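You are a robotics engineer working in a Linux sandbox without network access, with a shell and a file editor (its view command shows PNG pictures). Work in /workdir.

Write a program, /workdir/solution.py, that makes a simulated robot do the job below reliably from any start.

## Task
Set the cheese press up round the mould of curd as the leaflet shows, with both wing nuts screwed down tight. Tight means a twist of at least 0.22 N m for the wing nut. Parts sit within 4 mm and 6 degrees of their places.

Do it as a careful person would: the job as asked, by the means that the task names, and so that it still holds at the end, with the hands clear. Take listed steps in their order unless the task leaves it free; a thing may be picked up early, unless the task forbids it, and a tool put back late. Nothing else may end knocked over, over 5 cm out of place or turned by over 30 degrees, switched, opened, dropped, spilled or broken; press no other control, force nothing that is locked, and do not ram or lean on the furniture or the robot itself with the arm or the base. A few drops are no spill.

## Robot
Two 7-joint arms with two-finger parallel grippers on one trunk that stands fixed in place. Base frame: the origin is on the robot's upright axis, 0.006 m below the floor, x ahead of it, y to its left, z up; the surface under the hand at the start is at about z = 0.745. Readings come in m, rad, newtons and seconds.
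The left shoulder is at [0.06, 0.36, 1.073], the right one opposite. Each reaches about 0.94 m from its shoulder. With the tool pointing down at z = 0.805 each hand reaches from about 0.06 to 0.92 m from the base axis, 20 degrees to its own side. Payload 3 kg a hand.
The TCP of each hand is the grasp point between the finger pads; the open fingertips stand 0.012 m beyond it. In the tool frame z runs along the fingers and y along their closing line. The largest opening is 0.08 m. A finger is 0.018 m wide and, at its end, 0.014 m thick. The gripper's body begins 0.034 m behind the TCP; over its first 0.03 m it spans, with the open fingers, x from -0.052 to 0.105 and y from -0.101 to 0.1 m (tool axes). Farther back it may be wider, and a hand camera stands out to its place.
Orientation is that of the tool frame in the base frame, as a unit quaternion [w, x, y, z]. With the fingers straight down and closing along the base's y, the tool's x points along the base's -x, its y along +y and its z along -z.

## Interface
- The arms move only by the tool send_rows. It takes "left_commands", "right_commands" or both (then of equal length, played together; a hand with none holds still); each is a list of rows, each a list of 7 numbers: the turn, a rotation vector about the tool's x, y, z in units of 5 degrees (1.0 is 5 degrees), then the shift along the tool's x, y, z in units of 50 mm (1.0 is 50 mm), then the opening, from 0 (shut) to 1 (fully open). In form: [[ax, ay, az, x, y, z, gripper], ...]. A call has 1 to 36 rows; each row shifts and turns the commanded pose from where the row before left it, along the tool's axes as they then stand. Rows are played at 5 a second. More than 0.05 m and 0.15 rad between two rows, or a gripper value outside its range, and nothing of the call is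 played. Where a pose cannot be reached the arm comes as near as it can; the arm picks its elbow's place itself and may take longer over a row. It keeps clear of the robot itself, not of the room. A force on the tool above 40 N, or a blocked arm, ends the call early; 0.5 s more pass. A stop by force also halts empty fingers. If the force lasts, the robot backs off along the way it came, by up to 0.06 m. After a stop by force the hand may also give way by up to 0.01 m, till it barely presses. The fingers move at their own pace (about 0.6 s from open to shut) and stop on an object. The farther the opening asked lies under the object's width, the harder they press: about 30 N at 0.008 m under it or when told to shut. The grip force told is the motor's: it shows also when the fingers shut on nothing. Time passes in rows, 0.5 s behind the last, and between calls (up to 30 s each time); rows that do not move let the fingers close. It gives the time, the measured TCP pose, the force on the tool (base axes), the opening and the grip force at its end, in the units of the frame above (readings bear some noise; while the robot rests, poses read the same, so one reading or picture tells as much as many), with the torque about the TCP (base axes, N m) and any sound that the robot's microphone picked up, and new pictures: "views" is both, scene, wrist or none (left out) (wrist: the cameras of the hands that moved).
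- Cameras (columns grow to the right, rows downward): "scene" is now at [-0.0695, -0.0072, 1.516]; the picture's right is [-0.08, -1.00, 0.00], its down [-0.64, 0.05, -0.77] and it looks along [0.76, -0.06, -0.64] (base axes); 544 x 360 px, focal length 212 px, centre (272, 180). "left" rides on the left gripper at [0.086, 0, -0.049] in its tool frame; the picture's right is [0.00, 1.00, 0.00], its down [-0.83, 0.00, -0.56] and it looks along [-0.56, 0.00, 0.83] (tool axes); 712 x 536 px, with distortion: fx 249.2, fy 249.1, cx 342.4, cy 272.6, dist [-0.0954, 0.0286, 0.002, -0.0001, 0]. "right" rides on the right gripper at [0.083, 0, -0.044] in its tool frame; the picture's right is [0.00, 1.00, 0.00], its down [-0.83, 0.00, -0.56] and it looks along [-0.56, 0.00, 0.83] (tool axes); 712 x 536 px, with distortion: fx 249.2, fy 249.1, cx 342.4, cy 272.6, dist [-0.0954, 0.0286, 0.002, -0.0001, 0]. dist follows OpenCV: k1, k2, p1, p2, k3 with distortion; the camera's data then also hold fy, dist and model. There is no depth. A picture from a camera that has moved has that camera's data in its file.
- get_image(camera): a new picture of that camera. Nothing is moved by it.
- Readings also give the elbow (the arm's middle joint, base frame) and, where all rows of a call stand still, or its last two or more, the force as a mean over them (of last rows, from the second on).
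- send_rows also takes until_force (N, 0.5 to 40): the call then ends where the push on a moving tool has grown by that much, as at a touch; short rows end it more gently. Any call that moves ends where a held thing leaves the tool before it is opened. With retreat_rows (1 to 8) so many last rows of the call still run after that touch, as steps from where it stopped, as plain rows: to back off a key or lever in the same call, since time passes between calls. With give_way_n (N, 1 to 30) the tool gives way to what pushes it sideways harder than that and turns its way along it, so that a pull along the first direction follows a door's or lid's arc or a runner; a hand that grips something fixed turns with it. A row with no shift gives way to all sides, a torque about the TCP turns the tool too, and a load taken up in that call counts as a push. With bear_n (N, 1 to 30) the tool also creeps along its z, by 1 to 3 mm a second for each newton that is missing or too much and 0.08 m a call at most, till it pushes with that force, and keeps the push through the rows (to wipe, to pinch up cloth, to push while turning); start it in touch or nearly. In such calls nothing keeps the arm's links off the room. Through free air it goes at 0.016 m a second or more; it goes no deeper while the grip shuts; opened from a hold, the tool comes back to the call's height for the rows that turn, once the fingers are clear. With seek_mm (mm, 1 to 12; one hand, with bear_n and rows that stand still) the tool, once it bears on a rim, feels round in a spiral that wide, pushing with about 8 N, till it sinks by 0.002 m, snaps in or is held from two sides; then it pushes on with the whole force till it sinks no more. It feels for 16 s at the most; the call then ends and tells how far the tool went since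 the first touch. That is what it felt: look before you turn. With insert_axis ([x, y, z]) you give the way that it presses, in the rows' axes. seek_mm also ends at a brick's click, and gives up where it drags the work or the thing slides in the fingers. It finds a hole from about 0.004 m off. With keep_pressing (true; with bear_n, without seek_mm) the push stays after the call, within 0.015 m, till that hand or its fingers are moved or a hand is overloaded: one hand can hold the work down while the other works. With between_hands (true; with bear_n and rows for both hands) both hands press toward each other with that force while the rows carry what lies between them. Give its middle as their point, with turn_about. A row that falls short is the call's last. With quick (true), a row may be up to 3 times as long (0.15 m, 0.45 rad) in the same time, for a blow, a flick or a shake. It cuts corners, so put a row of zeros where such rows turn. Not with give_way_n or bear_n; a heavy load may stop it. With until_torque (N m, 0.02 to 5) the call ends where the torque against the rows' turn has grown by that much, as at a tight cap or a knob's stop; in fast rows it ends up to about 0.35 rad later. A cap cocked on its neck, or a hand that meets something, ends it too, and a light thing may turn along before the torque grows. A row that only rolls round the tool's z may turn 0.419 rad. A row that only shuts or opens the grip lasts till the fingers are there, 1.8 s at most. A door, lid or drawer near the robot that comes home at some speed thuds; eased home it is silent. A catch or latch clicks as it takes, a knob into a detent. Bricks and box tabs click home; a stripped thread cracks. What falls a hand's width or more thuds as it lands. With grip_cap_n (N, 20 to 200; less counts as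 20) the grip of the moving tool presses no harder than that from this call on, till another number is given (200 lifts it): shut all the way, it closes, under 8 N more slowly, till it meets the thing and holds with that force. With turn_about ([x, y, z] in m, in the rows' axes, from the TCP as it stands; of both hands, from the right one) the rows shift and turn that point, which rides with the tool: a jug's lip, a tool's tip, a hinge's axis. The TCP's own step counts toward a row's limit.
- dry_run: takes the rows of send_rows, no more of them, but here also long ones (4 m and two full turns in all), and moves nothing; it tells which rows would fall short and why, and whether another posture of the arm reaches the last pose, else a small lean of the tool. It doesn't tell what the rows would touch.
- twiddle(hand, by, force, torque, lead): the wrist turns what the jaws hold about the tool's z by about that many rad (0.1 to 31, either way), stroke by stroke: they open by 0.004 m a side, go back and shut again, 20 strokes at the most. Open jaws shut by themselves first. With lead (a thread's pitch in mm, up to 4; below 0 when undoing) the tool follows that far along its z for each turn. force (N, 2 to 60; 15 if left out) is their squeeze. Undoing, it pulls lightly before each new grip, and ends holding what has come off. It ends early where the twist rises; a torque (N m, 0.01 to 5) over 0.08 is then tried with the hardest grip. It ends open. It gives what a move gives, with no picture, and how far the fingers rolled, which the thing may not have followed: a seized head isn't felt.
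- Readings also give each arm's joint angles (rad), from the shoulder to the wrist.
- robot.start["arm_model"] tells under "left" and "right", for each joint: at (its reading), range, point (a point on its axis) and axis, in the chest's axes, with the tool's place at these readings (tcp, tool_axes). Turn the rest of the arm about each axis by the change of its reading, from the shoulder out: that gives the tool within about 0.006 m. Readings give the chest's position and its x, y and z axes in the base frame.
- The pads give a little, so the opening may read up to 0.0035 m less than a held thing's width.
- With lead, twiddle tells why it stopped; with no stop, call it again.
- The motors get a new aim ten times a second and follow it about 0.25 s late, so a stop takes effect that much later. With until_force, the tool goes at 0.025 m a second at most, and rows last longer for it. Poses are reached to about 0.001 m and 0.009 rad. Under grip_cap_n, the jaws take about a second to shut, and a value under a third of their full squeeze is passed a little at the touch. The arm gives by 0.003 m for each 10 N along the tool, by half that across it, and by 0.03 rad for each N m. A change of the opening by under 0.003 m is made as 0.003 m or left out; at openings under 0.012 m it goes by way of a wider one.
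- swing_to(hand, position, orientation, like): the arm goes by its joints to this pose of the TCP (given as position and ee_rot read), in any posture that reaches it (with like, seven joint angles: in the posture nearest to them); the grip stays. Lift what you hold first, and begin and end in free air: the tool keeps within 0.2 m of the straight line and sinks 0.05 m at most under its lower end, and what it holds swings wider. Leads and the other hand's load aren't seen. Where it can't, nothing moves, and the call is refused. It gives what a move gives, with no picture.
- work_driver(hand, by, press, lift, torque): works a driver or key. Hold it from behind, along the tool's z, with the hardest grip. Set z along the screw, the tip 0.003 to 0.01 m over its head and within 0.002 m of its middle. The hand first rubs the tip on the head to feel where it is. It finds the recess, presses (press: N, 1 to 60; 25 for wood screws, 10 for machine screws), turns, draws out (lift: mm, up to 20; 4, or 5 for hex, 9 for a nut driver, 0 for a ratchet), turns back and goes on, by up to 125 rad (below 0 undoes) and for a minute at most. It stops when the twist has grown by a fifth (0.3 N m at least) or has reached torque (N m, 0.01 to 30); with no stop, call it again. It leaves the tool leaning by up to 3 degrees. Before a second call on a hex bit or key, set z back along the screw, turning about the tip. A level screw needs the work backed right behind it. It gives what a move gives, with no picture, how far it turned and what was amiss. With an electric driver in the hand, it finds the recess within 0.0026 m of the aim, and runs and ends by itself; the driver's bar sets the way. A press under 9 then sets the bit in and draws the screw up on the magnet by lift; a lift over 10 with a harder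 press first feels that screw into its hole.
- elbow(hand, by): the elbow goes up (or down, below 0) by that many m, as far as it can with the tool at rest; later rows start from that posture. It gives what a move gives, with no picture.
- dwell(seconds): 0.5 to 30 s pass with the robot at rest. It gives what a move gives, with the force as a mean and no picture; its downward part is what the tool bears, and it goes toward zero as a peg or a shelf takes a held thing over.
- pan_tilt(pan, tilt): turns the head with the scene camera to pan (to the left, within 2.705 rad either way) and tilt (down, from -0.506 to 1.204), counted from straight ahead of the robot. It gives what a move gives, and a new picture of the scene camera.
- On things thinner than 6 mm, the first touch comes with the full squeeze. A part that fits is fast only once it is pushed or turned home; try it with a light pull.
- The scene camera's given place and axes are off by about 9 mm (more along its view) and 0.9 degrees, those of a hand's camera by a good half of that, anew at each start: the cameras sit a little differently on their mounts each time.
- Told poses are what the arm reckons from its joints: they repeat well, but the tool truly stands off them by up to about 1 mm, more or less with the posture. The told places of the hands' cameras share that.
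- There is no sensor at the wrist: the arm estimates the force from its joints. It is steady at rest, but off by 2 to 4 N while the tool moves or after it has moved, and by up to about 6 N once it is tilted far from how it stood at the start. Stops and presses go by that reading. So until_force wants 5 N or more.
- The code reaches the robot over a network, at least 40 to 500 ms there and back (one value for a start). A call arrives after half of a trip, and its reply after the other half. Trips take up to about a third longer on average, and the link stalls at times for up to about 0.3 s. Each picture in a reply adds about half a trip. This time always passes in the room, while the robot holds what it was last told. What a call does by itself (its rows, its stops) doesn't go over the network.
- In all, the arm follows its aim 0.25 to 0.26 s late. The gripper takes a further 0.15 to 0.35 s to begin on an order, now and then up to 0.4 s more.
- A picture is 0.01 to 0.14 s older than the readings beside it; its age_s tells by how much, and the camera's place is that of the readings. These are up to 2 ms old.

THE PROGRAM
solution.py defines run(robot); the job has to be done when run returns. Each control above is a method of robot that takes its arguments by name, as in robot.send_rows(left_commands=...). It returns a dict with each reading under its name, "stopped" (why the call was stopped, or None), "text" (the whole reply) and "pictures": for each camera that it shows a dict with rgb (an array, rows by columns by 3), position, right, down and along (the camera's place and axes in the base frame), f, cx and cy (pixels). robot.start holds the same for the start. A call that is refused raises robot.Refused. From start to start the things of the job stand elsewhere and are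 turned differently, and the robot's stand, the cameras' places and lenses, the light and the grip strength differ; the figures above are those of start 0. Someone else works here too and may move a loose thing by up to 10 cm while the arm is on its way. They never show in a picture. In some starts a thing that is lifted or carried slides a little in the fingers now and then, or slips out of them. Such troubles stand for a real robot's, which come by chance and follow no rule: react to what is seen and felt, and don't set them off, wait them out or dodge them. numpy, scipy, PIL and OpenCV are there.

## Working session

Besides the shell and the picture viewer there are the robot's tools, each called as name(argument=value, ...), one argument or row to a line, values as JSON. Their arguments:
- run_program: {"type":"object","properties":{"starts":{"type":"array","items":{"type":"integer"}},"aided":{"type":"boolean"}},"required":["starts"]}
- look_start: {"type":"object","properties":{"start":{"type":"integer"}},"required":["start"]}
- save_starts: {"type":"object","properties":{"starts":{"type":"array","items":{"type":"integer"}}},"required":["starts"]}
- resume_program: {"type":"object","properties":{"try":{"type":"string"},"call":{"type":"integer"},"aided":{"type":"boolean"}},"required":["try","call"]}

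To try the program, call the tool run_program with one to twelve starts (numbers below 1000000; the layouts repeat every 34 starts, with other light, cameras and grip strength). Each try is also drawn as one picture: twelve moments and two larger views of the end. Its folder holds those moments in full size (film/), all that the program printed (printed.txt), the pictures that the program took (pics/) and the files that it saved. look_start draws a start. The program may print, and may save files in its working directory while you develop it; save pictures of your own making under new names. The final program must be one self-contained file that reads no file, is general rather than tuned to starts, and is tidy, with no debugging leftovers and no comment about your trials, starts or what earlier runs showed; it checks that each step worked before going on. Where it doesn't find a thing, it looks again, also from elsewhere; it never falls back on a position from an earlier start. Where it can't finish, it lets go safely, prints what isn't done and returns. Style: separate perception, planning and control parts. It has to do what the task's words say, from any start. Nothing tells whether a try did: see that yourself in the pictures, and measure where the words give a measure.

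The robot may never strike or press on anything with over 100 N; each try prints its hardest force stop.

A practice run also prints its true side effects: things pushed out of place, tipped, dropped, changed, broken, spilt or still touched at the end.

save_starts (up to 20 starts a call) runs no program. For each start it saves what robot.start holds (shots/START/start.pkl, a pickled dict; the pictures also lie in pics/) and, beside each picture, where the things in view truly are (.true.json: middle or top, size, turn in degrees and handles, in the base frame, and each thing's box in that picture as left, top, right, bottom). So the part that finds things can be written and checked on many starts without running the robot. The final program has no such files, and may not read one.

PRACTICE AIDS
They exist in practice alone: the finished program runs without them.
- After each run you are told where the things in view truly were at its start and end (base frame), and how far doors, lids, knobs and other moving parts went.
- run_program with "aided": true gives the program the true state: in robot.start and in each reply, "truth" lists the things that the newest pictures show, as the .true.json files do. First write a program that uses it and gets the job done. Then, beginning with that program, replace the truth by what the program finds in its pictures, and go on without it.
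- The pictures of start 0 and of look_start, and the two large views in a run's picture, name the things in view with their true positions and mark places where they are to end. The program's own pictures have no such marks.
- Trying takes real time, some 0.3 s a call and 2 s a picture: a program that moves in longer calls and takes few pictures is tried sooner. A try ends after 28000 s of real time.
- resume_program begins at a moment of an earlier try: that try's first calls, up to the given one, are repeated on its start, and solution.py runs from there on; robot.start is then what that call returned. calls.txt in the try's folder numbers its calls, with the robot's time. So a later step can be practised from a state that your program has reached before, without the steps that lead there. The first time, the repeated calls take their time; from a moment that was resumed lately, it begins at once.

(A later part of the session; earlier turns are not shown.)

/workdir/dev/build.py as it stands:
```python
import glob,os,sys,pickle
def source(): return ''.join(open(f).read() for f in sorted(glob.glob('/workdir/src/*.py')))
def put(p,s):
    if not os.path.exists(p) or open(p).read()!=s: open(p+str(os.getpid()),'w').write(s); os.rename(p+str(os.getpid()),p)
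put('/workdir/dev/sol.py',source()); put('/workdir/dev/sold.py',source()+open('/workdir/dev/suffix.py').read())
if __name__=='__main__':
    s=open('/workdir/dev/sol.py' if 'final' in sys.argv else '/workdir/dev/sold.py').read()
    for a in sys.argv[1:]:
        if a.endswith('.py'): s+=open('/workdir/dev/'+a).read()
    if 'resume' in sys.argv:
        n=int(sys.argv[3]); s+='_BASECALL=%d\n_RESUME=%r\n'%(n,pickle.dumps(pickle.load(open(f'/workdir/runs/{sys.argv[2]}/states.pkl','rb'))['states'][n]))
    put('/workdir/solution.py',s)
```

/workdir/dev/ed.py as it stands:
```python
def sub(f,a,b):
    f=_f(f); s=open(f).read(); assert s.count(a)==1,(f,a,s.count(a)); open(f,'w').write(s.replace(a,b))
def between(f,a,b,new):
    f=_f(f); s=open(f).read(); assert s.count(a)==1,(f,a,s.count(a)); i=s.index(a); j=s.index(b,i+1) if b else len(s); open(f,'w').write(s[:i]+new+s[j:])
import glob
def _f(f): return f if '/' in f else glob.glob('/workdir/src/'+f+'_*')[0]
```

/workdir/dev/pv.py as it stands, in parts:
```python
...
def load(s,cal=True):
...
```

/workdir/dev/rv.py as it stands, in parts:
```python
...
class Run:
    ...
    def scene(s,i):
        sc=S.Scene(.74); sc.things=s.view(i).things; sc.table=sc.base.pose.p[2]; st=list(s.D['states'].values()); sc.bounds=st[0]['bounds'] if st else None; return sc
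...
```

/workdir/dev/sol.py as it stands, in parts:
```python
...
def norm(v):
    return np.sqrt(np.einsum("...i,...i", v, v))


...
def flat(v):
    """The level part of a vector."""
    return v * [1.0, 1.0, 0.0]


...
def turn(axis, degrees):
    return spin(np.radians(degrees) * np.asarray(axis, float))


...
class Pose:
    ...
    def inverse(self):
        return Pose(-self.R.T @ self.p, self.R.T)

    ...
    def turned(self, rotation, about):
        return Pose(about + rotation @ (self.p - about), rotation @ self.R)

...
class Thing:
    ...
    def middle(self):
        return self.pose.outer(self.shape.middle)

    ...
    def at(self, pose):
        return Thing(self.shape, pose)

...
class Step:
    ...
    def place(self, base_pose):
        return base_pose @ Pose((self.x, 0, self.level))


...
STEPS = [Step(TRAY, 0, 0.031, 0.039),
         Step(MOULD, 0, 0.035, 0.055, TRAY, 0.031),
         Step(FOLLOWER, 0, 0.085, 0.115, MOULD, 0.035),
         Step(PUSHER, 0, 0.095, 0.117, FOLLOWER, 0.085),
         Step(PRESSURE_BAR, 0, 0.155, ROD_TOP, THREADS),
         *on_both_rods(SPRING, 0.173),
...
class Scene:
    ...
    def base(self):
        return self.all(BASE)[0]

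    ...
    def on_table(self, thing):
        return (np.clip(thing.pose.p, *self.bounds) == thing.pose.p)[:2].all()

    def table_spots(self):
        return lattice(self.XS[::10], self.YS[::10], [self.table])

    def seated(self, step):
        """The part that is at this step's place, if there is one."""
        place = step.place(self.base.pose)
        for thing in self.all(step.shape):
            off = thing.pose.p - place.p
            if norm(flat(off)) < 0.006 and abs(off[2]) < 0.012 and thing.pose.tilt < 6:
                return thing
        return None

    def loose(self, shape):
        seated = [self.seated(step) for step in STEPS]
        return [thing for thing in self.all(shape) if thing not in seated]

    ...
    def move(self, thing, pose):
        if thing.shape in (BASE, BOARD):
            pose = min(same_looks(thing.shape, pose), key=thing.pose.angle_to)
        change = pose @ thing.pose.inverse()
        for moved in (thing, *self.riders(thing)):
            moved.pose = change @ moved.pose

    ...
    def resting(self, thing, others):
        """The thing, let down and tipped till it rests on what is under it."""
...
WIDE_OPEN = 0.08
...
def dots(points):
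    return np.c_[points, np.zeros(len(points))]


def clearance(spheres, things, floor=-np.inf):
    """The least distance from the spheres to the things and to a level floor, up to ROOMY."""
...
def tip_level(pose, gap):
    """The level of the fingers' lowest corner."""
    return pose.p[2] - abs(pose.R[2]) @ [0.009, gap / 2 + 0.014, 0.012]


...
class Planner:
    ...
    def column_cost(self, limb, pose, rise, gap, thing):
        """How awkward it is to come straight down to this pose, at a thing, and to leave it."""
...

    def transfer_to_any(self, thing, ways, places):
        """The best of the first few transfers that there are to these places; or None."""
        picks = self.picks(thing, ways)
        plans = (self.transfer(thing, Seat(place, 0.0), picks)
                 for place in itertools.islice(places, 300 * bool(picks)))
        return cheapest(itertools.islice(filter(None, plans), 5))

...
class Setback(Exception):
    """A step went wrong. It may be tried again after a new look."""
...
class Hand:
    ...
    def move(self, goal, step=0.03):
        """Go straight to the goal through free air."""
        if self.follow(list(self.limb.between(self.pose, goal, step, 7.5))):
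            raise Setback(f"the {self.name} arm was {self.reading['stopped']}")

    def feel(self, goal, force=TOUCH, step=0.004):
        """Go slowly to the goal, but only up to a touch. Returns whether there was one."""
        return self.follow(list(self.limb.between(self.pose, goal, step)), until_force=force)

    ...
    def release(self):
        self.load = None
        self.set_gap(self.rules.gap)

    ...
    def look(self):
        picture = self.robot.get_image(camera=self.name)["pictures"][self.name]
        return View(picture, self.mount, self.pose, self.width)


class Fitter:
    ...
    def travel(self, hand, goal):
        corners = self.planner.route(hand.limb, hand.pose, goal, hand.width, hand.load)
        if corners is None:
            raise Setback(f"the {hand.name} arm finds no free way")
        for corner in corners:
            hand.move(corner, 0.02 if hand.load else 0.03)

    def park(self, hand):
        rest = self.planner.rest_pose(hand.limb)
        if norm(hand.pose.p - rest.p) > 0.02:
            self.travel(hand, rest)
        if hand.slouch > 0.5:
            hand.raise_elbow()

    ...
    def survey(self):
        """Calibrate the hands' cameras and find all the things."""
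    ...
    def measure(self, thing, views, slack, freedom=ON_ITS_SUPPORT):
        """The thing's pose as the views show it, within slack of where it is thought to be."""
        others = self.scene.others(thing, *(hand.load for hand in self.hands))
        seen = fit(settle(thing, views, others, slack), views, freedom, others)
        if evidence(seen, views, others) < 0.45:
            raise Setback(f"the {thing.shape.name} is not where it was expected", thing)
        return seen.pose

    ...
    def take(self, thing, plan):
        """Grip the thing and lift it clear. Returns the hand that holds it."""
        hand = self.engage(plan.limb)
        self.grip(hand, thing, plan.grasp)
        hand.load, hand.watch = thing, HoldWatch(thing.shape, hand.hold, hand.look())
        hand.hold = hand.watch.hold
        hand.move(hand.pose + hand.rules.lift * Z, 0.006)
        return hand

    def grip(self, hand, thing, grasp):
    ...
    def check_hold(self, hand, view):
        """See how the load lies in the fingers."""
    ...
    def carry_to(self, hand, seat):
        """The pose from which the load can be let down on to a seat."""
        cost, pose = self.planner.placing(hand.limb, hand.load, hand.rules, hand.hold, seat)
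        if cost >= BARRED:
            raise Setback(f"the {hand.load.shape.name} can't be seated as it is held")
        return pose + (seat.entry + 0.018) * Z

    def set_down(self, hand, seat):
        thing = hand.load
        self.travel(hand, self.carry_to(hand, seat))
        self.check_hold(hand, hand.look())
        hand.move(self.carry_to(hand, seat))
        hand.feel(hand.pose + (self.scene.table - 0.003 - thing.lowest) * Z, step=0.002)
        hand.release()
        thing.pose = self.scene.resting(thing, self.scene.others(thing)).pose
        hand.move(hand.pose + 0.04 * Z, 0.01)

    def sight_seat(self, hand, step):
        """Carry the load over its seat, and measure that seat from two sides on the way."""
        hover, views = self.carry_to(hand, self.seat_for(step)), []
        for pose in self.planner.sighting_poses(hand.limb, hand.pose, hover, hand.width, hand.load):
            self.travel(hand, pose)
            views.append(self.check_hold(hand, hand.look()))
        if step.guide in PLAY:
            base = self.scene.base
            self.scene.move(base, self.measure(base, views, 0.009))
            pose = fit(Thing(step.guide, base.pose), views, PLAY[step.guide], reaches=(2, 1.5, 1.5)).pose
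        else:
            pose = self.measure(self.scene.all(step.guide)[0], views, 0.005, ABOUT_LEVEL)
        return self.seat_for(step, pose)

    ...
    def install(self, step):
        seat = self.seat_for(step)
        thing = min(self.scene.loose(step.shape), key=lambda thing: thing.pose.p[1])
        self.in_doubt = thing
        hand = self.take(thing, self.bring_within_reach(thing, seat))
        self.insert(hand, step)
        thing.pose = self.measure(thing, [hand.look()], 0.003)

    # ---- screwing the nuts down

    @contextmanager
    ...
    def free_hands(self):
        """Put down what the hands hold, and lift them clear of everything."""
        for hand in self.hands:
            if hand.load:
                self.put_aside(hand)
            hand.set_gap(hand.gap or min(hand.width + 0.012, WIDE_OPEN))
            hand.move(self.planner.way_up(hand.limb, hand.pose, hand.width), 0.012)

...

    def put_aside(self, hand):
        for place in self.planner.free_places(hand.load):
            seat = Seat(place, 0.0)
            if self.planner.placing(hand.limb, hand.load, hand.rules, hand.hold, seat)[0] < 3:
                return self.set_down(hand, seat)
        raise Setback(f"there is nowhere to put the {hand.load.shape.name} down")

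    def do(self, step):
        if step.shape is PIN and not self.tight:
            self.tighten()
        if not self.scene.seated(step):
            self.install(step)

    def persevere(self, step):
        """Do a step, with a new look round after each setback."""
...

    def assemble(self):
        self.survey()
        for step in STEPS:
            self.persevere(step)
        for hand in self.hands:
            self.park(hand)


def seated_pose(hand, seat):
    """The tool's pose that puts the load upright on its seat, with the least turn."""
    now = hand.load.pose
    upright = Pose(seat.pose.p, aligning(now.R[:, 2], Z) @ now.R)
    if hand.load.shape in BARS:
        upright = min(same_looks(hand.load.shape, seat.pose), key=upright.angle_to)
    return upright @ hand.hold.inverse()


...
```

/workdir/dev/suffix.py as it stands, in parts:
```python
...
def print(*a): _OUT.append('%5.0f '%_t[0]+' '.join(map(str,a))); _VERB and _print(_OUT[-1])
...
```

```bash
cd /workdir/dev && cp -r ../src ../data/src_022 && python - <<'E'
from ed import *
between('f','    def set_down(self, hand, seat):','    def sight_seat','''    def set_down(self, hand, seat):
        self.travel(hand, self.carry_to(hand, seat))
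        self.check_hold(hand, hand.look())
        hand.move(self.carry_to(hand, seat))
        self.let_down(hand)

    def let_down(self, hand):
        """Lower the load till it meets what is under it, and let go of it there."""
        thing = hand.load
        lowest = min(thing.lowest, tip_level(hand.pose, hand.rules.gap) - 0.003)
        hand.feel(hand.pose + (self.scene.table - 0.003 - lowest) * Z, step=0.002)
        hand.release()
        thing.pose = self.scene.resting(thing, self.scene.others(thing)).pose
        hand.move(hand.pose + 0.04 * Z, 0.01)

''')
sub('f','''        hand.move(hand.pose + hand.rules.lift * Z, 0.006)
        return hand
''','''        hand.move(hand.pose + max(hand.rules.lift, self.scene.sunk(thing) + 0.01) * Z, 0.006)
        return hand
''')
sub('d','''    def loose(self, shape):''','''    def sunk(self, thing):
        """How far a part has gone down on the way to a place of its kind; 0 if it is on none."""
        return max([0] + [self.table + step.entry - thing.lowest for step in STEPS
                          if step.shape is thing.shape
                          and norm(flat(thing.pose.p - step.place(self.base.pose).p)) < 0.015])

    def loose(self, shape):''')
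sub('d','norm(flat(off)) < 0.006 and','norm(flat(off)) < 0.004 and')
sub('f','''        thing.pose = self.measure(thing, [hand.look()], 0.003)
''','''        thing.pose = self.measure(thing, [hand.look()], 0.003)
        if not self.scene.seated(step):
            raise Setback(f"the {thing.shape.name} sits off its place")
''')
between('f','    def put_aside(self, hand):','    def do(self','''    def put_aside(self, hand):
        """Put the load down on a free part of the table or, failing that, right where it is."""
        for pose in itertools.islice(self.planner.lay_bys(hand.limb, hand.pose, hand.load), 10):
            with suppress(Setback):
                self.travel(hand, pose)
                break
            if not hand.load:
                return
        self.let_down(hand)

''')
between('f','    def assemble(self):','def seated_pose','''    def withdraw(self):
        with suppress(Setback):
            self.free_hands()
        for hand in self.hands:
            with suppress(Setback):
                self.park(hand)

    def assemble(self):
        to_do = list(STEPS)
        try:
            self.survey()
            while to_do:
                self.persevere(to_do[0])
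                to_do.pop(0)
            print("The press is set up, and both wing nuts are tight.")
        except Setback as setback:
            print(f"Giving up: {setback}.")
            print("Not fitted:", ", ".join(step.shape.name for step in to_do) + ".")
            if not self.tight:
                print("The wing nuts are not tight.")
        self.withdraw()


''')
sub('e','''    def transfer_to_any(self''','''    def lay_bys(self, limb, now, load):
        """Poses of the tool from which its load, as it is held, can be let down on free table."""
        others = self.scene.others(load)
        for spot in sorted(self.scene.table_spots(), key=lambda spot: norm(spot - load.middle)):
            for by in (0, -45, 45, -90, 90):
                pose = now.turned(turn(Z, by), load.middle) + (spot - load.middle)
                pose += (load.middle[2] - load.lowest + 0.01) * Z
                there = load.at(pose @ now.inverse() @ load.pose)
                if (self.scene.on_table(there) and clearance(dots(there.skin), others) > 0.02
                        and self.column_cost(limb, pose, 0.05, WIDE_OPEN, load) < 3):
                    yield pose + 0.04 * Z

    def transfer_to_any(self''')
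E
python lint.py; python build.py; cd ..; ls runs | tail -3
```

```text
022_start7
022_start8
022_start9
```

run_program(
  starts=[4,5,13,11,3,10,14,15,16,17,18,19],
  aided=true,
)

```text
start 4: the program ran to its end; ended at 1703 s after 622 calls; force stops 0; side effects: none; picture: runs/023_start4/film.png
truly, at the start (base frame, m): cheese press base middle [0.672, 0.032, 0.866], turned -87.0 degrees; whey tray middle [0.645, 0.25, 0.756], turned -85.0 degrees; cheese mould middle [0.798, 0.256, 0.784], turned -108.0 degrees; follower disc middle [0.827, 0.38, 0.759], turned -86.0 degrees; pusher block middle [0.713, 0.387, 0.773], turned -86.0 degrees; pressure bar middle [0.833, 0.072, 0.752], turned -97.0 degrees; gauge pin middle [0.743, -0.359, 0.792], turned -97.0 degrees; press spring middle [0.759, -0.22, 0.771], turned -97.0 degrees; press spring middle [0.751, -0.29, 0.771], turned -97.0 degrees; top bar middle [0.861, -0.189, 0.751], turned -72.0 degrees; steel washer middle [0.69, -0.212, 0.763], turned -97.0 degrees; steel washer middle [0.682, -0.282, 0.763], turned -97.0 degrees; wing nut middle [0.625, -0.204, 0.762], turned -97.0 degrees; wing nut middle [0.617, -0.274, 0.762], turned -97.0 degrees; fittings board middle [0.687, -0.277, 0.76], turned -97.0 degrees
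truly, at the end (base frame, m): cheese press base middle [0.675, 0.03, 0.866], turned -89.0 degrees; whey tray middle [0.674, 0.03, 0.786], turned -111.0 degrees; cheese mould middle [0.674, 0.031, 0.818], turned -122.0 degrees; follower disc middle [0.674, 0.032, 0.844], turned -99.0 degrees; pusher block middle [0.675, 0.031, 0.868], turned -85.0 degrees; pressure bar middle [0.675, 0.03, 0.907], turned -89.0 degrees; gauge pin middle [0.743, -0.36, 0.792], turned -97.0 degrees; press spring middle [0.678, -0.058, 0.935], turned -81.0 degrees; press spring middle [0.673, 0.118, 0.936], turned -5.0 degrees; top bar middle [0.675, 0.031, 0.964], turned -89.0 degrees; steel washer middle [0.677, -0.058, 0.973], turned -75.0 degrees; wing nut middle [0.677, -0.058, 0.985], turned 92.0 degrees; fittings board middle [0.687, -0.277, 0.76], turned -97.0 degrees

start 5: the program ran to its end; ended at 1587 s after 660 calls; force stops 0; side effects: none; picture: runs/023_start5/film.png
truly, at the start (base frame, m): cheese press base middle [0.688, -0.016, 0.857], turned -85.0 degrees; whey tray middle [0.665, 0.208, 0.746], turned -100.0 degrees; cheese mould middle [0.878, 0.162, 0.774], turned -76.0 degrees; follower disc middle [0.713, 0.382, 0.75], turned -89.0 degrees; pusher block middle [0.623, 0.377, 0.764], turned -67.0 degrees; pressure bar middle [0.857, -0.056, 0.743], turned -87.0 degrees; gauge pin middle [0.743, -0.383, 0.783], turned -98.0 degrees; press spring middle [0.762, -0.244, 0.762], turned -98.0 degrees; press spring middle [0.753, -0.313, 0.762], turned -98.0 degrees; top bar middle [0.857, -0.317, 0.742], turned -94.0 degrees; steel washer middle [0.693, -0.235, 0.753], turned -98.0 degrees; steel washer middle [0.683, -0.304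, 0.753], turned -98.0 degrees; wing nut middle [0.628, -0.226, 0.753], turned -98.0 degrees; wing nut middle [0.619, -0.295, 0.753], turned -98.0 degrees; fittings board middle [0.689, -0.3, 0.751], turned -98.0 degrees
truly, at the end (base frame, m): cheese press base middle [0.677, -0.017, 0.857], turned -92.0 degrees; whey tray middle [0.676, -0.018, 0.777], turned -132.0 degrees; cheese mould middle [0.675, -0.018, 0.809], turned -33.0 degrees; follower disc middle [0.675, -0.018, 0.834], turned -150.0 degrees; pusher block middle [0.675, -0.018, 0.858], turned -68.0 degrees; pressure bar middle [0.678, -0.017, 0.897], turned -92.0 degrees; gauge pin middle [0.677, -0.018, 0.947], turned -84.0 degrees; press spring middle [0.676, -0.104, 0.925], turned -99.0 degrees; press spring middle [0.681, 0.07, 0.926], turned -62.0 degrees; top bar middle [0.678, -0.018, 0.954], turned -92.0 degrees; steel washer middle [0.674, -0.105, 0.963], turned -99.0 degrees; steel washer middle [0.68, 0.07, 0.964], turned -101.0 degrees; wing nut middle [0.674, -0.105, 0.975], turned -13.0 degrees; wing nut middle [0.68, 0.071, 0.976], turned -91.0 degrees; fittings board middle [0.689, -0.3, 0.751], turned -98.0 degrees

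start 13: the program ran to its end; ended at 1390 s after 589 calls; force stops 0; side effects: none; picture: runs/023_start13/film.png
truly, at the start (base frame, m): cheese press base middle [0.686, -0.006, 0.867], turned -73.0 degrees; whey tray middle [0.641, 0.228, 0.756], turned -65.0 degrees; cheese mould middle [0.8, 0.22, 0.784], turned -95.0 degrees; follower disc middle [0.814, 0.369, 0.76], turned -120.0 degrees; pusher block middle [0.692, 0.425, 0.774], turned -94.0 degrees; pressure bar middle [0.862, 0.03, 0.753], turned -100.0 degrees; gauge pin middle [0.756, -0.375, 0.793], turned -85.0 degrees; press spring middle [0.744, -0.236, 0.772], turned -85.0 degrees; press spring middle [0.75, -0.305, 0.772], turned -85.0 degrees; top bar middle [0.844, -0.251, 0.752], turned -85.0 degrees; steel washer middle [0.675, -0.242, 0.763], turned -85.0 degrees; steel washer middle [0.681, -0.312, 0.763], turned -85.0 degrees; wing nut middle [0.61, -0.247, 0.763], turned -85.0 degrees; wing nut middle [0.616, -0.317, 0.763], turned -85.0 degrees; fittings board middle [0.685, -0.306, 0.761], turned -85.0 degrees
truly, at the end (base frame, m): cheese press base middle [0.685, -0.007, 0.867], turned -73.0 degrees; whey tray middle [0.684, -0.007, 0.787], turned -78.0 degrees; cheese mould middle [0.684, -0.006, 0.818], turned -47.0 degrees; follower disc middle [0.683, -0.005, 0.844], turned -179.0 degrees; pusher block middle [0.683, -0.005, 0.868], turned -167.0 degrees; pressure bar middle [0.686, -0.007, 0.907], turned -73.0 degrees; gauge pin middle [0.687, -0.008, 0.957], turned -53.0 degrees; press spring middle [0.711, -0.092, 0.935], turned -82.0 degrees; press spring middle [0.66, 0.075, 0.936], turned -66.0 degrees; top bar middle [0.686, -0.007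, 0.964], turned -73.0 degrees; steel washer middle [0.711, -0.092, 0.973], turned -83.0 degrees; steel washer middle [0.66, 0.077, 0.974], turned -12.0 degrees; wing nut middle [0.711, -0.092, 0.985], turned 66.0 degrees; wing nut middle [0.66, 0.077, 0.986], turned -73.0 degrees; fittings board middle [0.685, -0.306, 0.761], turned -85.0 degrees

start 11: the program ran to its end; ended at 1726 s after 744 calls; force stops 0; side effects: none; picture: runs/023_start11/film.png
truly, at the start (base frame, m): cheese press base middle [0.673, -0.038, 0.868], turned -73.0 degrees; whey tray middle [0.671, 0.216, 0.757], turned -94.0 degrees; cheese mould middle [0.861, 0.223, 0.785], turned -111.0 degrees; follower disc middle [0.772, 0.375, 0.761], turned -86.0 degrees; pusher block middle [0.593, 0.363, 0.775], turned -68.0 degrees; pressure bar middle [0.86, 0.012, 0.754], turned -98.0 degrees; gauge pin middle [0.717, -0.4, 0.794], turned -99.0 degrees; press spring middle [0.739, -0.262, 0.773], turned -99.0 degrees; press spring middle [0.728, -0.331, 0.773], turned -99.0 degrees; top bar middle [0.908, -0.245, 0.753], turned -95.0 degrees; steel washer middle [0.67, -0.251, 0.765], turned -99.0 degrees; steel washer middle [0.659, -0.32, 0.765], turned -99.0 degrees; wing nut middle [0.605, -0.241, 0.764], turned -99.0 degrees; wing nut middle [0.594, -0.31, 0.764], turned -99.0 degrees; fittings board middle [0.664, -0.316, 0.762], turned -99.0 degrees
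truly, at the end (base frame, m): cheese press base middle [0.664, -0.039, 0.868], turned -80.0 degrees; whey tray middle [0.663, -0.039, 0.788], turned -116.0 degrees; cheese mould middle [0.662, -0.039, 0.82], turned -101.0 degrees; follower disc middle [0.661, -0.038, 0.845], turned -151.0 degrees; pusher block middle [0.661, -0.038, 0.869], turned -148.0 degrees; pressure bar middle [0.664, -0.038, 0.908], turned -80.0 degrees; gauge pin middle [0.664, -0.039, 0.958], turned -74.0 degrees; press spring middle [0.68, -0.127, 0.937], turned -48.0 degrees; press spring middle [0.649, 0.046, 0.937], turned -64.0 degrees; top bar middle [0.664, -0.039, 0.965], turned -80.0 degrees; steel washer middle [0.679, -0.126, 0.974], turned -105.0 degrees; steel washer middle [0.649, 0.047, 0.975], turned -111.0 degrees; wing nut middle [0.679, -0.126, 0.987], turned 106.0 degrees; wing nut middle [0.649, 0.048, 0.987], turned -80.0 degrees; fittings board middle [0.664, -0.316, 0.762], turned -99.0 degrees

start 3: the program ran to its end; ended at 1545 s after 654 calls; force stops 0; side effects: none; picture: runs/023_start3/film.png
truly, at the start (base frame, m): cheese press base middle [0.713, -0.025, 0.864], turned -94.0 degrees; whey tray middle [0.621, 0.195, 0.753], turned -91.0 degrees; cheese mould middle [0.795, 0.181, 0.781], turned -91.0 degrees; follower disc middle [0.821, 0.3, 0.757], turned -94.0 degrees; pusher block middle [0.645, 0.303, 0.771], turned -55.0 degrees; pressure bar middle [0.84, -0.059, 0.75], turned -100.0 degrees; gauge pin middle [0.68, -0.372, 0.79], turned -103.0 degrees; press spring middle [0.712, -0.236, 0.769], turned -103.0 degrees; press spring middle [0.696, -0.304, 0.769], turned -103.0 degrees; top bar middle [0.851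, -0.341, 0.749], turned -100.0 degrees; steel washer middle [0.644, -0.22, 0.76], turned -103.0 degrees; steel washer middle [0.628, -0.288, 0.76], turned -103.0 degrees; wing nut middle [0.58, -0.205, 0.76], turned -103.0 degrees; wing nut middle [0.565, -0.273, 0.76], turned -103.0 degrees; fittings board middle [0.634, -0.284, 0.758], turned -103.0 degrees
truly, at the end (base frame, m): cheese press base middle [0.712, -0.025, 0.864], turned -94.0 degrees; whey tray middle [0.711, -0.025, 0.783], turned -95.0 degrees; cheese mould middle [0.71, -0.025, 0.815], turned -94.0 degrees; follower disc middle [0.71, -0.025, 0.841], turned -112.0 degrees; pusher block middle [0.71, -0.024, 0.865], turned -59.0 degrees; pressure bar middle [0.713, -0.025, 0.904], turned -94.0 degrees; gauge pin middle [0.713, -0.025, 0.954], turned -76.0 degrees; press spring middle [0.708, -0.113, 0.932], turned -91.0 degrees; press spring middle [0.718, 0.063, 0.933], turned -2.0 degrees; top bar middle [0.713, -0.025, 0.961], turned -94.0 degrees; steel washer middle [0.707, -0.112, 0.97], turned -95.0 degrees; steel washer middle [0.719, 0.063, 0.97], turned -18.0 degrees; wing nut middle [0.707, -0.113, 0.982], turned 19.0 degrees; wing nut middle [0.718, 0.063, 0.983], turned -107.0 degrees; fittings board middle [0.634, -0.284, 0.758], turned -103.0 degrees

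start 10: the program ran to its end; ended at 1282 s after 551 calls; force stops 0; side effects: none; picture: runs/023_start10/film.png
truly, at the start (base frame, m): cheese press base middle [0.713, 0.066, 0.872], turned -79.0 degrees; whey tray middle [0.597, 0.29, 0.761], turned -96.0 degrees; cheese mould middle [0.753, 0.287, 0.789], turned -81.0 degrees; follower disc middle [0.773, 0.421, 0.765], turned -64.0 degrees; pusher block middle [0.673, 0.473, 0.779], turned -51.0 degrees; pressure bar middle [0.876, 0.051, 0.758], turned -85.0 degrees; gauge pin middle [0.797, -0.291, 0.798], turned -84.0 degrees; press spring middle [0.782, -0.152, 0.777], turned -84.0 degrees; press spring middle [0.79, -0.222, 0.777], turned -84.0 degrees; top bar middle [0.892, -0.232, 0.757], turned -92.0 degrees; steel washer middle [0.713, -0.16, 0.768], turned -84.0 degrees; steel washer middle [0.72, -0.229, 0.768], turned -84.0 degrees; wing nut middle [0.648, -0.167, 0.768], turned -84.0 degrees; wing nut middle [0.655, -0.236, 0.768], turned -84.0 degrees; fittings board middle [0.724, -0.224, 0.766], turned -84.0 degrees
truly, at the end (base frame, m): cheese press base middle [0.713, 0.066, 0.872], turned -79.0 degrees; whey tray middle [0.713, 0.065, 0.792], turned -146.0 degrees; cheese mould middle [0.713, 0.065, 0.823], turned -86.0 degrees; follower disc middle [0.713, 0.065, 0.849], turned -53.0 degrees; pusher block middle [0.714, 0.065, 0.873], turned -56.0 degrees; pressure bar middle [0.714, 0.066, 0.912], turned -79.0 degrees; gauge pin middle [0.714, 0.066, 0.962], turned -57.0 degrees; press spring middle [0.73, -0.02, 0.94], turned -72.0 degrees; press spring middle [0.697, 0.153, 0.941], turned -13.0 degrees; top bar middle [0.714, 0.066, 0.969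], turned -80.0 degrees; steel washer middle [0.73, -0.02, 0.978], turned -88.0 degrees; steel washer middle [0.697, 0.153, 0.978], turned 28.0 degrees; wing nut middle [0.73, -0.02, 0.99], turned 21.0 degrees; wing nut middle [0.697, 0.153, 0.991], turned -79.0 degrees; fittings board middle [0.725, -0.224, 0.766], turned -84.0 degrees

start 14: the program ran to its end; ended at 1935 s after 881 calls; force stops 0; side effects: cp gauge on the floor; picture: runs/023_start14/film.png
truly, at the start (base frame, m): cheese press base middle [0.663, 0.079, 0.859], turned -103.0 degrees; whey tray middle [0.576, 0.289, 0.748], turned -85.0 degrees; cheese mould middle [0.736, 0.301, 0.776], turned -79.0 degrees; follower disc middle [0.784, 0.48, 0.752], turned -111.0 degrees; pusher block middle [0.646, 0.426, 0.766], turned -94.0 degrees; pressure bar middle [0.841, 0.127, 0.745], turned -85.0 degrees; gauge pin middle [0.793, -0.287, 0.785], turned -75.0 degrees; press spring middle [0.757, -0.152, 0.764], turned -75.0 degrees; press spring middle [0.775, -0.219, 0.764], turned -75.0 degrees; top bar middle [0.858, -0.156, 0.744], turned -84.0 degrees; steel washer middle [0.69, -0.169, 0.755], turned -75.0 degrees; steel washer middle [0.708, -0.237, 0.755], turned -75.0 degrees; wing nut middle [0.627, -0.186, 0.755], turned -75.0 degrees; wing nut middle [0.645, -0.254, 0.755], turned -75.0 degrees; fittings board middle [0.711, -0.231, 0.753], turned -75.0 degrees
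truly, at the end (base frame, m): cheese press base middle [0.665, 0.077, 0.859], turned -103.0 degrees; whey tray middle [0.663, 0.078, 0.779], turned -128.0 degrees; cheese mould middle [0.662, 0.078, 0.811], turned -109.0 degrees; follower disc middle [0.662, 0.078, 0.836], turned -135.0 degrees; pusher block middle [0.662, 0.078, 0.86], turned -107.0 degrees; pressure bar middle [0.664, 0.078, 0.899], turned -104.0 degrees; gauge pin middle [0.445, -0.201, 0.002], turned -100.0 degrees; press spring middle [0.645, -0.008, 0.928], turned -58.0 degrees; top bar middle [0.665, 0.076, 0.956], turned -103.0 degrees; steel washer middle [0.644, -0.009, 0.965], turned -59.0 degrees; wing nut middle [0.644, -0.008, 0.977], turned -96.0 degrees; fittings board middle [0.711, -0.231, 0.753], turned -75.0 degrees

start 15: the program ran to its end; ended at 1515 s after 616 calls; force stops 0; side effects: none; picture: runs/023_start15/film.png
truly, at the start (base frame, m): cheese press base middle [0.679, 0.043, 0.853], turned -90.0 degrees; whey tray middle [0.589, 0.26, 0.742], turned -77.0 degrees; cheese mould middle [0.755, 0.289, 0.77], turned -48.0 degrees; follower disc middle [0.789, 0.436, 0.746], turned -85.0 degrees; pusher block middle [0.574, 0.436, 0.76], turned -95.0 degrees; pressure bar middle [0.834, 0.052, 0.739], turned -76.0 degrees; gauge pin middle [0.778, -0.317, 0.779], turned -90.0 degrees; press spring middle [0.778, -0.177, 0.758], turned -90.0 degrees; press spring middle [0.778, -0.247, 0.758], turned -90.0 degrees; top bar middle [0.871, -0.188, 0.738], turned -78.0 degrees; steel washer middle [0.708, -0.177, 0.75], turned -90.0 degrees; steel washer middle [0.708, -0.247, 0.75], turned -90.0 degrees; wing nut middle [0.643, -0.177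, 0.749], turned -90.0 degrees; wing nut middle [0.643, -0.247, 0.749], turned -90.0 degrees; fittings board middle [0.713, -0.242, 0.747], turned -90.0 degrees
truly, at the end (base frame, m): cheese press base middle [0.679, 0.043, 0.853], turned -90.0 degrees; whey tray middle [0.678, 0.043, 0.773], turned -91.0 degrees; cheese mould middle [0.678, 0.044, 0.805], turned -64.0 degrees; follower disc middle [0.679, 0.044, 0.83], turned -100.0 degrees; pusher block middle [0.679, 0.043, 0.854], turned -110.0 degrees; pressure bar middle [0.679, 0.043, 0.893], turned -90.0 degrees; gauge pin middle [0.679, 0.043, 0.943], turned -60.0 degrees; press spring middle [0.679, -0.045, 0.921], turned -75.0 degrees; press spring middle [0.679, 0.131, 0.923], turned 15.0 degrees; top bar middle [0.679, 0.043, 0.95], turned 90.0 degrees; steel washer middle [0.679, -0.045, 0.959], turned -85.0 degrees; steel washer middle [0.679, 0.131, 0.96], turned -30.0 degrees; wing nut middle [0.679, -0.045, 0.971], turned -112.0 degrees; wing nut middle [0.678, 0.131, 0.973], turned -89.0 degrees; fittings board middle [0.713, -0.242, 0.747], turned -90.0 degrees

start 16: the program ran to its end; ended at 1745 s after 704 calls; force stops 0; side effects: none; picture: runs/023_start16/film.png
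truly, at the start (base frame, m): cheese press base middle [0.697, 0.076, 0.87], turned -65.0 degrees; whey tray middle [0.628, 0.292, 0.759], turned -82.0 degrees; cheese mould middle [0.797, 0.333, 0.787], turned -84.0 degrees; follower disc middle [0.76, 0.465, 0.763], turned -80.0 degrees; pusher block middle [0.657, 0.415, 0.777], turned -65.0 degrees; pressure bar middle [0.855, 0.071, 0.756], turned -88.0 degrees; gauge pin middle [0.818, -0.316, 0.796], turned -84.0 degrees; press spring middle [0.803, -0.177, 0.775], turned -84.0 degrees; press spring middle [0.811, -0.246, 0.775], turned -84.0 degrees; top bar middle [0.877, -0.174, 0.755], turned -84.0 degrees; steel washer middle [0.734, -0.184, 0.766], turned -84.0 degrees; steel washer middle [0.741, -0.254, 0.766], turned -84.0 degrees; wing nut middle [0.669, -0.191, 0.766], turned -84.0 degrees; wing nut middle [0.676, -0.261, 0.766], turned -84.0 degrees; fittings board middle [0.745, -0.248, 0.764], turned -84.0 degrees; leaflet middle [1.002, 0.202, 0.88], turned -86.0 degrees
truly, at the end (base frame, m): cheese press base middle [0.699, 0.079, 0.87], turned -67.0 degrees; whey tray middle [0.699, 0.079, 0.79], turned -150.0 degrees; cheese mould middle [0.698, 0.079, 0.822], turned -61.0 degrees; follower disc middle [0.699, 0.08, 0.847], turned -126.0 degrees; pusher block middle [0.7, 0.08, 0.871], turned -133.0 degrees; pressure bar middle [0.699, 0.079, 0.91], turned -67.0 degrees; gauge pin middle [0.818, -0.316, 0.796], turned -84.0 degrees; press spring middle [0.733, -0.003, 0.939], turned -76.0 degrees; top bar middle [0.698, 0.08, 0.967], turned -67.0 degrees; steel washer middle [0.733, -0.002, 0.976], turned -68.0 degrees; wing nut middle [0.733, -0.002, 0.988], turned 62.0 degrees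; fittings board middle [0.745, -0.248, 0.764], turned -84.0 degrees

start 17: the program ran to its end; ended at 1550 s after 615 calls; force stops 0; side effects: none; picture: runs/023_start17/film.png
truly, at the start (base frame, m): cheese press base middle [0.673, -0.056, 0.863], turned -104.0 degrees; whey tray middle [0.647, 0.163, 0.752], turned -92.0 degrees; cheese mould middle [0.793, 0.133, 0.78], turned -90.0 degrees; follower disc middle [0.805, 0.299, 0.756], turned -86.0 degrees; pusher block middle [0.702, 0.273, 0.77], turned -97.0 degrees; pressure bar middle [0.832, -0.09, 0.749], turned -105.0 degrees; gauge pin middle [0.716, -0.445, 0.789], turned -91.0 degrees; press spring middle [0.719, -0.305, 0.768], turned -91.0 degrees; press spring middle [0.717, -0.375, 0.768], turned -91.0 degrees; top bar middle [0.814, -0.332, 0.748], turned -94.0 degrees; steel washer middle [0.649, -0.304, 0.759], turned -91.0 degrees; steel washer middle [0.647, -0.374, 0.759], turned -91.0 degrees; wing nut middle [0.584, -0.302, 0.759], turned -91.0 degrees; wing nut middle [0.582, -0.372, 0.759], turned -91.0 degrees; fittings board middle [0.652, -0.369, 0.757], turned -91.0 degrees
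truly, at the end (base frame, m): cheese press base middle [0.676, -0.059, 0.863], turned -106.0 degrees; whey tray middle [0.675, -0.059, 0.783], turned -106.0 degrees; cheese mould middle [0.674, -0.058, 0.814], turned -46.0 degrees; follower disc middle [0.674, -0.058, 0.84], turned -132.0 degrees; pusher block middle [0.674, -0.058, 0.864], turned -97.0 degrees; pressure bar middle [0.676, -0.059, 0.903], turned -106.0 degrees; gauge pin middle [0.676, -0.059, 0.953], turned -62.0 degrees; press spring middle [0.652, -0.143, 0.931], turned -77.0 degrees; press spring middle [0.7, 0.025, 0.932], turned -61.0 degrees; top bar middle [0.676, -0.059, 0.96], turned -106.0 degrees; steel washer middle [0.652, -0.144, 0.968], turned -89.0 degrees; steel washer middle [0.699, 0.026, 0.97], turned -16.0 degrees; wing nut middle [0.652, -0.144, 0.981], turned -104.0 degrees; wing nut middle [0.699, 0.026, 0.982], turned -104.0 degrees; fittings board middle [0.652, -0.369, 0.757], turned -91.0 degrees

start 18: the program ran to its end; ended at 1765 s after 631 calls; force stops 0; side effects: none; picture: runs/023_start18/film.png
truly, at the start (base frame, m): cheese press base middle [0.712, -0.038, 0.858], turned -105.0 degrees; whey tray middle [0.673, 0.181, 0.747], turned -92.0 degrees; cheese mould middle [0.805, 0.183, 0.775], turned -89.0 degrees; follower disc middle [0.822, 0.327, 0.751], turned -89.0 degrees; pusher block middle [0.713, 0.289, 0.765], turned -114.0 degrees; pressure bar middle [0.882, -0.083, 0.744], turned -97.0 degrees; gauge pin middle [0.789, -0.417, 0.784], turned -84.0 degrees; press spring middle [0.775, -0.277, 0.763], turned -84.0 degrees; press spring middle [0.782, -0.347, 0.763], turned -84.0 degrees; top bar middle [0.905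, -0.321, 0.743], turned -104.0 degrees; steel washer middle [0.705, -0.284, 0.754], turned -84.0 degrees; steel washer middle [0.712, -0.354, 0.754], turned -84.0 degrees; wing nut middle [0.64, -0.291, 0.754], turned -84.0 degrees; wing nut middle [0.647, -0.361, 0.754], turned -84.0 degrees; fittings board middle [0.717, -0.349, 0.752], turned -84.0 degrees
truly, at the end (base frame, m): cheese press base middle [0.712, -0.039, 0.858], turned -107.0 degrees; whey tray middle [0.712, -0.039, 0.777], turned -108.0 degrees; cheese mould middle [0.711, -0.038, 0.809], turned -121.0 degrees; follower disc middle [0.712, -0.038, 0.835], turned -136.0 degrees; pusher block middle [0.712, -0.038, 0.859], turned -131.0 degrees; pressure bar middle [0.712, -0.038, 0.897], turned 72.0 degrees; gauge pin middle [0.712, -0.04, 0.947], turned -55.0 degrees; press spring middle [0.686, -0.124, 0.926], turned -79.0 degrees; press spring middle [0.74, 0.044, 0.927], turned 4.0 degrees; top bar middle [0.712, -0.039, 0.954], turned -107.0 degrees; steel washer middle [0.686, -0.123, 0.963], turned -58.0 degrees; steel washer middle [0.739, 0.045, 0.965], turned -17.0 degrees; wing nut middle [0.686, -0.123, 0.976], turned -178.0 degrees; wing nut middle [0.738, 0.045, 0.977], turned -98.0 degrees; fittings board middle [0.717, -0.349, 0.752], turned -84.0 degrees

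start 19: the program ran to its end; ended at 2465 s after 877 calls; force stops 0; side effects: none; picture: runs/023_start19/film.png
truly, at the start (base frame, m): cheese press base middle [0.665, 0.001, 0.87], turned -94.0 degrees; whey tray middle [0.643, 0.206, 0.759], turned -89.0 degrees; cheese mould middle [0.787, 0.202, 0.787], turned -99.0 degrees; follower disc middle [0.72, 0.34, 0.763], turned -74.0 degrees; pusher block middle [0.579, 0.329, 0.777], turned -106.0 degrees; pressure bar middle [0.855, -0.028, 0.756], turned -122.0 degrees; gauge pin middle [0.713, -0.318, 0.796], turned -82.0 degrees; press spring middle [0.694, -0.179, 0.775], turned -82.0 degrees; press spring middle [0.704, -0.249, 0.775], turned -82.0 degrees; top bar middle [0.828, -0.277, 0.755], turned -88.0 degrees; steel washer middle [0.624, -0.189, 0.766], turned -82.0 degrees; steel washer middle [0.634, -0.259, 0.766], turned -82.0 degrees; wing nut middle [0.56, -0.199, 0.766], turned -82.0 degrees; wing nut middle [0.57, -0.268, 0.766], turned -82.0 degrees; fittings board middle [0.638, -0.253, 0.764], turned -82.0 degrees
truly, at the end (base frame, m): cheese press base middle [0.665, 0.001, 0.87], turned -94.0 degrees; whey tray middle [0.665, 0.002, 0.789], turned -93.0 degrees; cheese mould middle [0.666, 0.003, 0.821], turned -147.0 degrees; follower disc middle [0.666, 0.003, 0.846], turned -93.0 degrees; pusher block middle [0.666, 0.004, 0.87], turned -108.0 degrees; pressure bar middle [0.665, 0.001, 0.91], turned 86.0 degrees; gauge pin middle [0.713, -0.318, 0.796], turned -82.0 degrees; press spring middle [0.658, -0.086, 0.936], turned -87.0 degrees; press spring middle [0.671, 0.089, 0.941], turned -47.0 degrees; top bar middle [0.665, 0.0, 0.966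], turned -94.0 degrees; steel washer middle [0.658, -0.087, 0.973], turned -69.0 degrees; steel washer middle [0.672, 0.088, 0.978], turned -19.0 degrees; wing nut middle [0.659, -0.087, 0.986], turned 152.0 degrees; wing nut middle [0.672, 0.089, 0.991], turned 106.0 degrees; fittings board middle [0.638, -0.253, 0.764], turned -82.0 degrees
```

```bash
cd /workdir/dev && cat > sb <<'E'
#!/bin/bash
# setbacks of a batch
for d in $(ls -d /workdir/runs/$1_start* | sort -V); do r=$(basename $d); echo "## $r: $(grep -a 'Looking again\|Giving up\|is set up\|Error' $d/log.txt | sed 's/^ *//; s/Looking again: //; s/the //g; s/is not where it was expected/notthere/; s/The press is set up.*/DONE/' | tr '\n' ' ')"; done
E
chmod +x sb; ./sb 023; tail -qn1 ../runs/023_start*/log.txt | tr '\n' ';'
```

```text
## 023_start3: 1046 fingers did not get wing nut. 1539 DONE 
## 023_start4: 126 cheese mould notthere. 1606 wing nut notthere. AttributeError: 'NoneType' object has no attribute 'pose' 
## 023_start5: 158 follower disc notthere. 1442 press base notthere. 1580 DONE 
## 023_start10: 1275 DONE 
## 023_start11: 114 cheese mould notthere. 291 pusher block sits off its place. 490 press spring has left fingers. 599 press spring has left fingers. 1720 DONE 
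## 023_start13: 275 pressure bar has left fingers. 1383 DONE 
## 023_start14: 160 follower disc has left fingers. 637 wing nut has left fingers. 1527 gauge pin has left fingers. 1623 gauge pin notthere. 1727 gauge pin has left fingers. 1794 gauge pin notthere. 1861 gauge pin notthere. 1927 Giving up: gauge pin notthere. 
## 023_start15: 1509 DONE 
## 023_start16: 78 whey tray notthere. 202 cheese mould has left fingers. 318 follower disc has left fingers. 1659 wing nut notthere. AttributeError: 'NoneType' object has no attribute 'pose' 
## 023_start17: 1543 DONE 
## 023_start18: 1758 DONE 
## 023_start19: 1407 wing nut notthere. 1630 wing nut notthere. 1870 wing nut notthere. 2060 wing nut notthere. 2257 wing nut notthere. 2446 Giving up: wing nut notthere. 
 1282 real 3219 s, cpu 90 s; 1726 real 3990 s, cpu 205 s; 1390 real 3345 s, cpu 103 s; 1934 real 4139 s, cpu 218 s; 1515 real 3966 s, cpu 107 s; 1745 real 4154 s, cpu 284 s; 1550 real 3807 s, cpu 91 s; 1765 real 4430 s, cpu 98 s; 2465 real 5297 s, cpu 403 s; 1545 real 3707 s, cpu 163 s; 1702 real 3930 s, cpu 160 s; 1586 real 3790 s, cpu 121 s;
```

```bash
cd /workdir/dev && W=200 ./lg 023_start4 1500 1800 | grep -v 'homed\|hold \[' | tail -42
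```

```text
 1517    # twiddle ['fingers rolled: 6.667', 'strokes: 9', 'stopped: the twist at the wrist rose to the torque asked for']
 1518   measure wing nut [147] (-2.7 -3.3 0.0) -33.0° ev 0.51  T (-3.2 -4.8 3.6) yaw -3.0
 1526   shut 0.0278 16.9
 1528   squeeze 0.33
 1530   measure wing nut [148] (5.1 6.3 0.0) 1.4° ev 0.69  T (1.9 1.6 3.6) yaw -1.6
 1534   measure wing nut [149] (-1.4 -1.2 0.0) 1.3° ev 1.02  T (0.5 0.3 3.6) yaw -0.3
 1537   measure wing nut [150] (-0.8 2.3 0.0) 0.2° ev 0.81  T (-0.3 2.6 3.6) yaw -0.1
 1544   shut 0.0158 28.0
 1544   screw 2.5 left at 234.5 [('top', np.float64(211.5), -89.0, 0), ('win', np.float64(230.5), 92.0, 0), ('win', np.float64(231.5), -88.0, 0)]
 1603    # twiddle ['fingers rolled: 4.206', 'strokes: 7', 'stopped: the twist at the wrist rose to the torque asked for']
 1606 Looking again: the wing nut is not where it was expected.
 1659   relocate wing nut [152, 161] True (0.6 -0.2 -5.6) -0°  T (0.2 -0.9 0.2) yaw -0.2 tilt 0
 1702   relocate wing nut [162, 164] False (0.0 0.0 0.0) 0°  T (0.2 -0.9 0.2) yaw -0.2 tilt 0
 1702 == tighten wing nut 0.088 call 622
 1702 ~~^^^^^
  File "solution.py", line 2124, in run
    Fitter(robot).assemble()
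    ~~~~~~~~~~~~~~~~~~~~~~^^
  File "solution.py", line 2097, in assemble
    self.persevere(to_do[0])
    ~~~~~~~~~~~~~~^^^^^^^^^^
  File "solution.py", line 2080, in persevere
    return self.do(step)
           ~~~~~~~^^^^^^
  File "solution.py", line 2068, in do
    self.tighten()
    ~~~~~~~~~~~~^^
  File "solution.py", line 2158, in f
    r=o(*a,**k)
  File "solution.py", line 2035, in tighten
    self.screw_down(nut, tight)
    ~~~~~~~~~~~~~~~^^^^^^^^^^^^
  File "solution.py", line 2157, in f
    if before: before(*a,**k)
               ~~~~~~^^^^^^^^
  File "solution.py", line 2192, in <lambda>
    _wrap(Fitter,'screw_down',lambda s,n,t:print(' screw_down',_mm(n.pose.p),t))
                                                                   ^^^^^^
AttributeError: 'NoneType' object has no attribute 'pose'

 1702 real 3930 s, cpu 160 s
```

```bash
cd /workdir/dev && W=200 ./lg 023_start16 1590 1760 | grep -v 'homed\|hold \[' | head -24; echo; W=200 ./lg 023_start19 1300 1640 | grep -v 'homed\|hold \[' | head -50
```

```text
 1590   shut 0.0157 36.0
 1590   screw 2.5 left at 234.4 [('top', np.float64(211.2), -66.0, 0), ('win', np.float64(230.2), 63.0, 0), ('win', np.float64(231.2), -67.0, 0)]
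 1657    # twiddle ['fingers rolled: 3.595', 'strokes: 7', 'stopped: the twist at the wrist rose to the torque asked for']
 1659 Looking again: the wing nut is not where it was expected.
 1706   relocate wing nut [182, 191] True (0.6 -1.6 -5.0) -1° tilt 5  T~ (0.3 0.2 -0.3) yaw -68.0 tilt 5/0
 1745   relocate wing nut [192, 194] False (0.0 0.0 0.0) 0° tilt 5  T~ (0.3 0.2 -0.3) yaw -68.0 tilt 5/0
 1745 == tighten wing nut 0.088 call 704
 1745 ~~^^^^^
  File "solution.py", line 2124, in run
    Fitter(robot).assemble()
    ~~~~~~~~~~~~~~~~~~~~~~^^
  File "solution.py", line 2097, in assemble
    self.persevere(to_do[0])
    ~~~~~~~~~~~~~~^^^^^^^^^^
  File "solution.py", line 2080, in persevere
    return self.do(step)
           ~~~~~~~^^^^^^
  File "solution.py", line 2068, in do
    self.tighten()
    ~~~~~~~~~~~~^^
  File "solution.py", line 2158, in f
    r=o(*a,**k)
  File "solution.py", line 2035, in tighten
    self.screw_down(nut, tight)

 1308    # twiddle ['fingers rolled: 12.566', 'strokes: 7']
 1311   measure wing nut [134] (0.1 -1.8 0.0) -35.0° ev 0.45  T (0.8 -1.1 0.2) 
 1318   measure wing nut [135] (0.0 2.0 0.0) 0.3° ev 0.76  T (0.8 0.8 0.2) yaw 0.3
 1320   measure wing nut [136] (-0.6 -0.3 0.0) 0.2° ev 0.50  T (0.2 0.6 0.2) yaw 0.5
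 1328   shut 0.0161 39.3
 1328   screw 2.5 right at 229.8 [('top', np.float64(209.0), -94.0, 2), ('win', np.float64(229.0), 69.0, 0), ('win', np.float64(234.0), 97.0, 0)]
 1402    # twiddle ['fingers rolled: 6.964', 'strokes: 8']
 1407 Looking again: the wing nut is not where it was expected.
 1465   relocate wing nut [138, 147] True (-0.1 -0.2 0.0) 80°  T (-0.3 0.4 0.6) yaw 0.4 tilt 0
 1503   relocate wing nut [148, 150] False (0.0 0.0 0.0) 0°  T (-0.3 0.4 0.6) yaw 0.4 tilt 0
 1503 == tighten wing nut 0.088 call 566
 1503  screw_down (671.4 89.5 981.0) False
 1526   shut 0.0 25.5
 1538   touch (0.5 -0.2 8.6) [-0.2, 0.1, -0.1]
 1546   measure wing nut [151] (0.4 -0.7 0.0) -0.1° ev 1.03  T (0.8 -0.3 -0.0) yaw -0.5
 1549   measure wing nut [152] (-0.5 0.7 0.0) 0.1° ev 0.88  T (0.3 0.5 -0.0) yaw -0.4
 1556   shut 0.0161 39.2
 1556   screw 0.8 left at 232.5 [('top', np.float64(208.0), -94.0, 2), ('win', np.float64(228.0), 149.0, 0), ('win', np.float64(234.0), 97.0, 0)]
 1592    # twiddle ['fingers rolled: 5.166', 'strokes: 3']
 1593   measure wing nut [153] (-0.4 -1.4 0.0) 10.4° ev 1.04  T (0.1 -1.5 -0.6) 
 1596  screw_down (658.7 -86.6 975.6) True
 1603   shut 0.0 30.0
 1618   touch (0.7 0.2 7.4) [-1.8, 3.6, -0.2]
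 1626   measure wing nut [154] (-0.2 0.2 0.0) 0.9° ev 0.65  T (-0.5 0.6 0.6) yaw 0.3
 1630 Looking again: the wing nut is not where it was expected.
```

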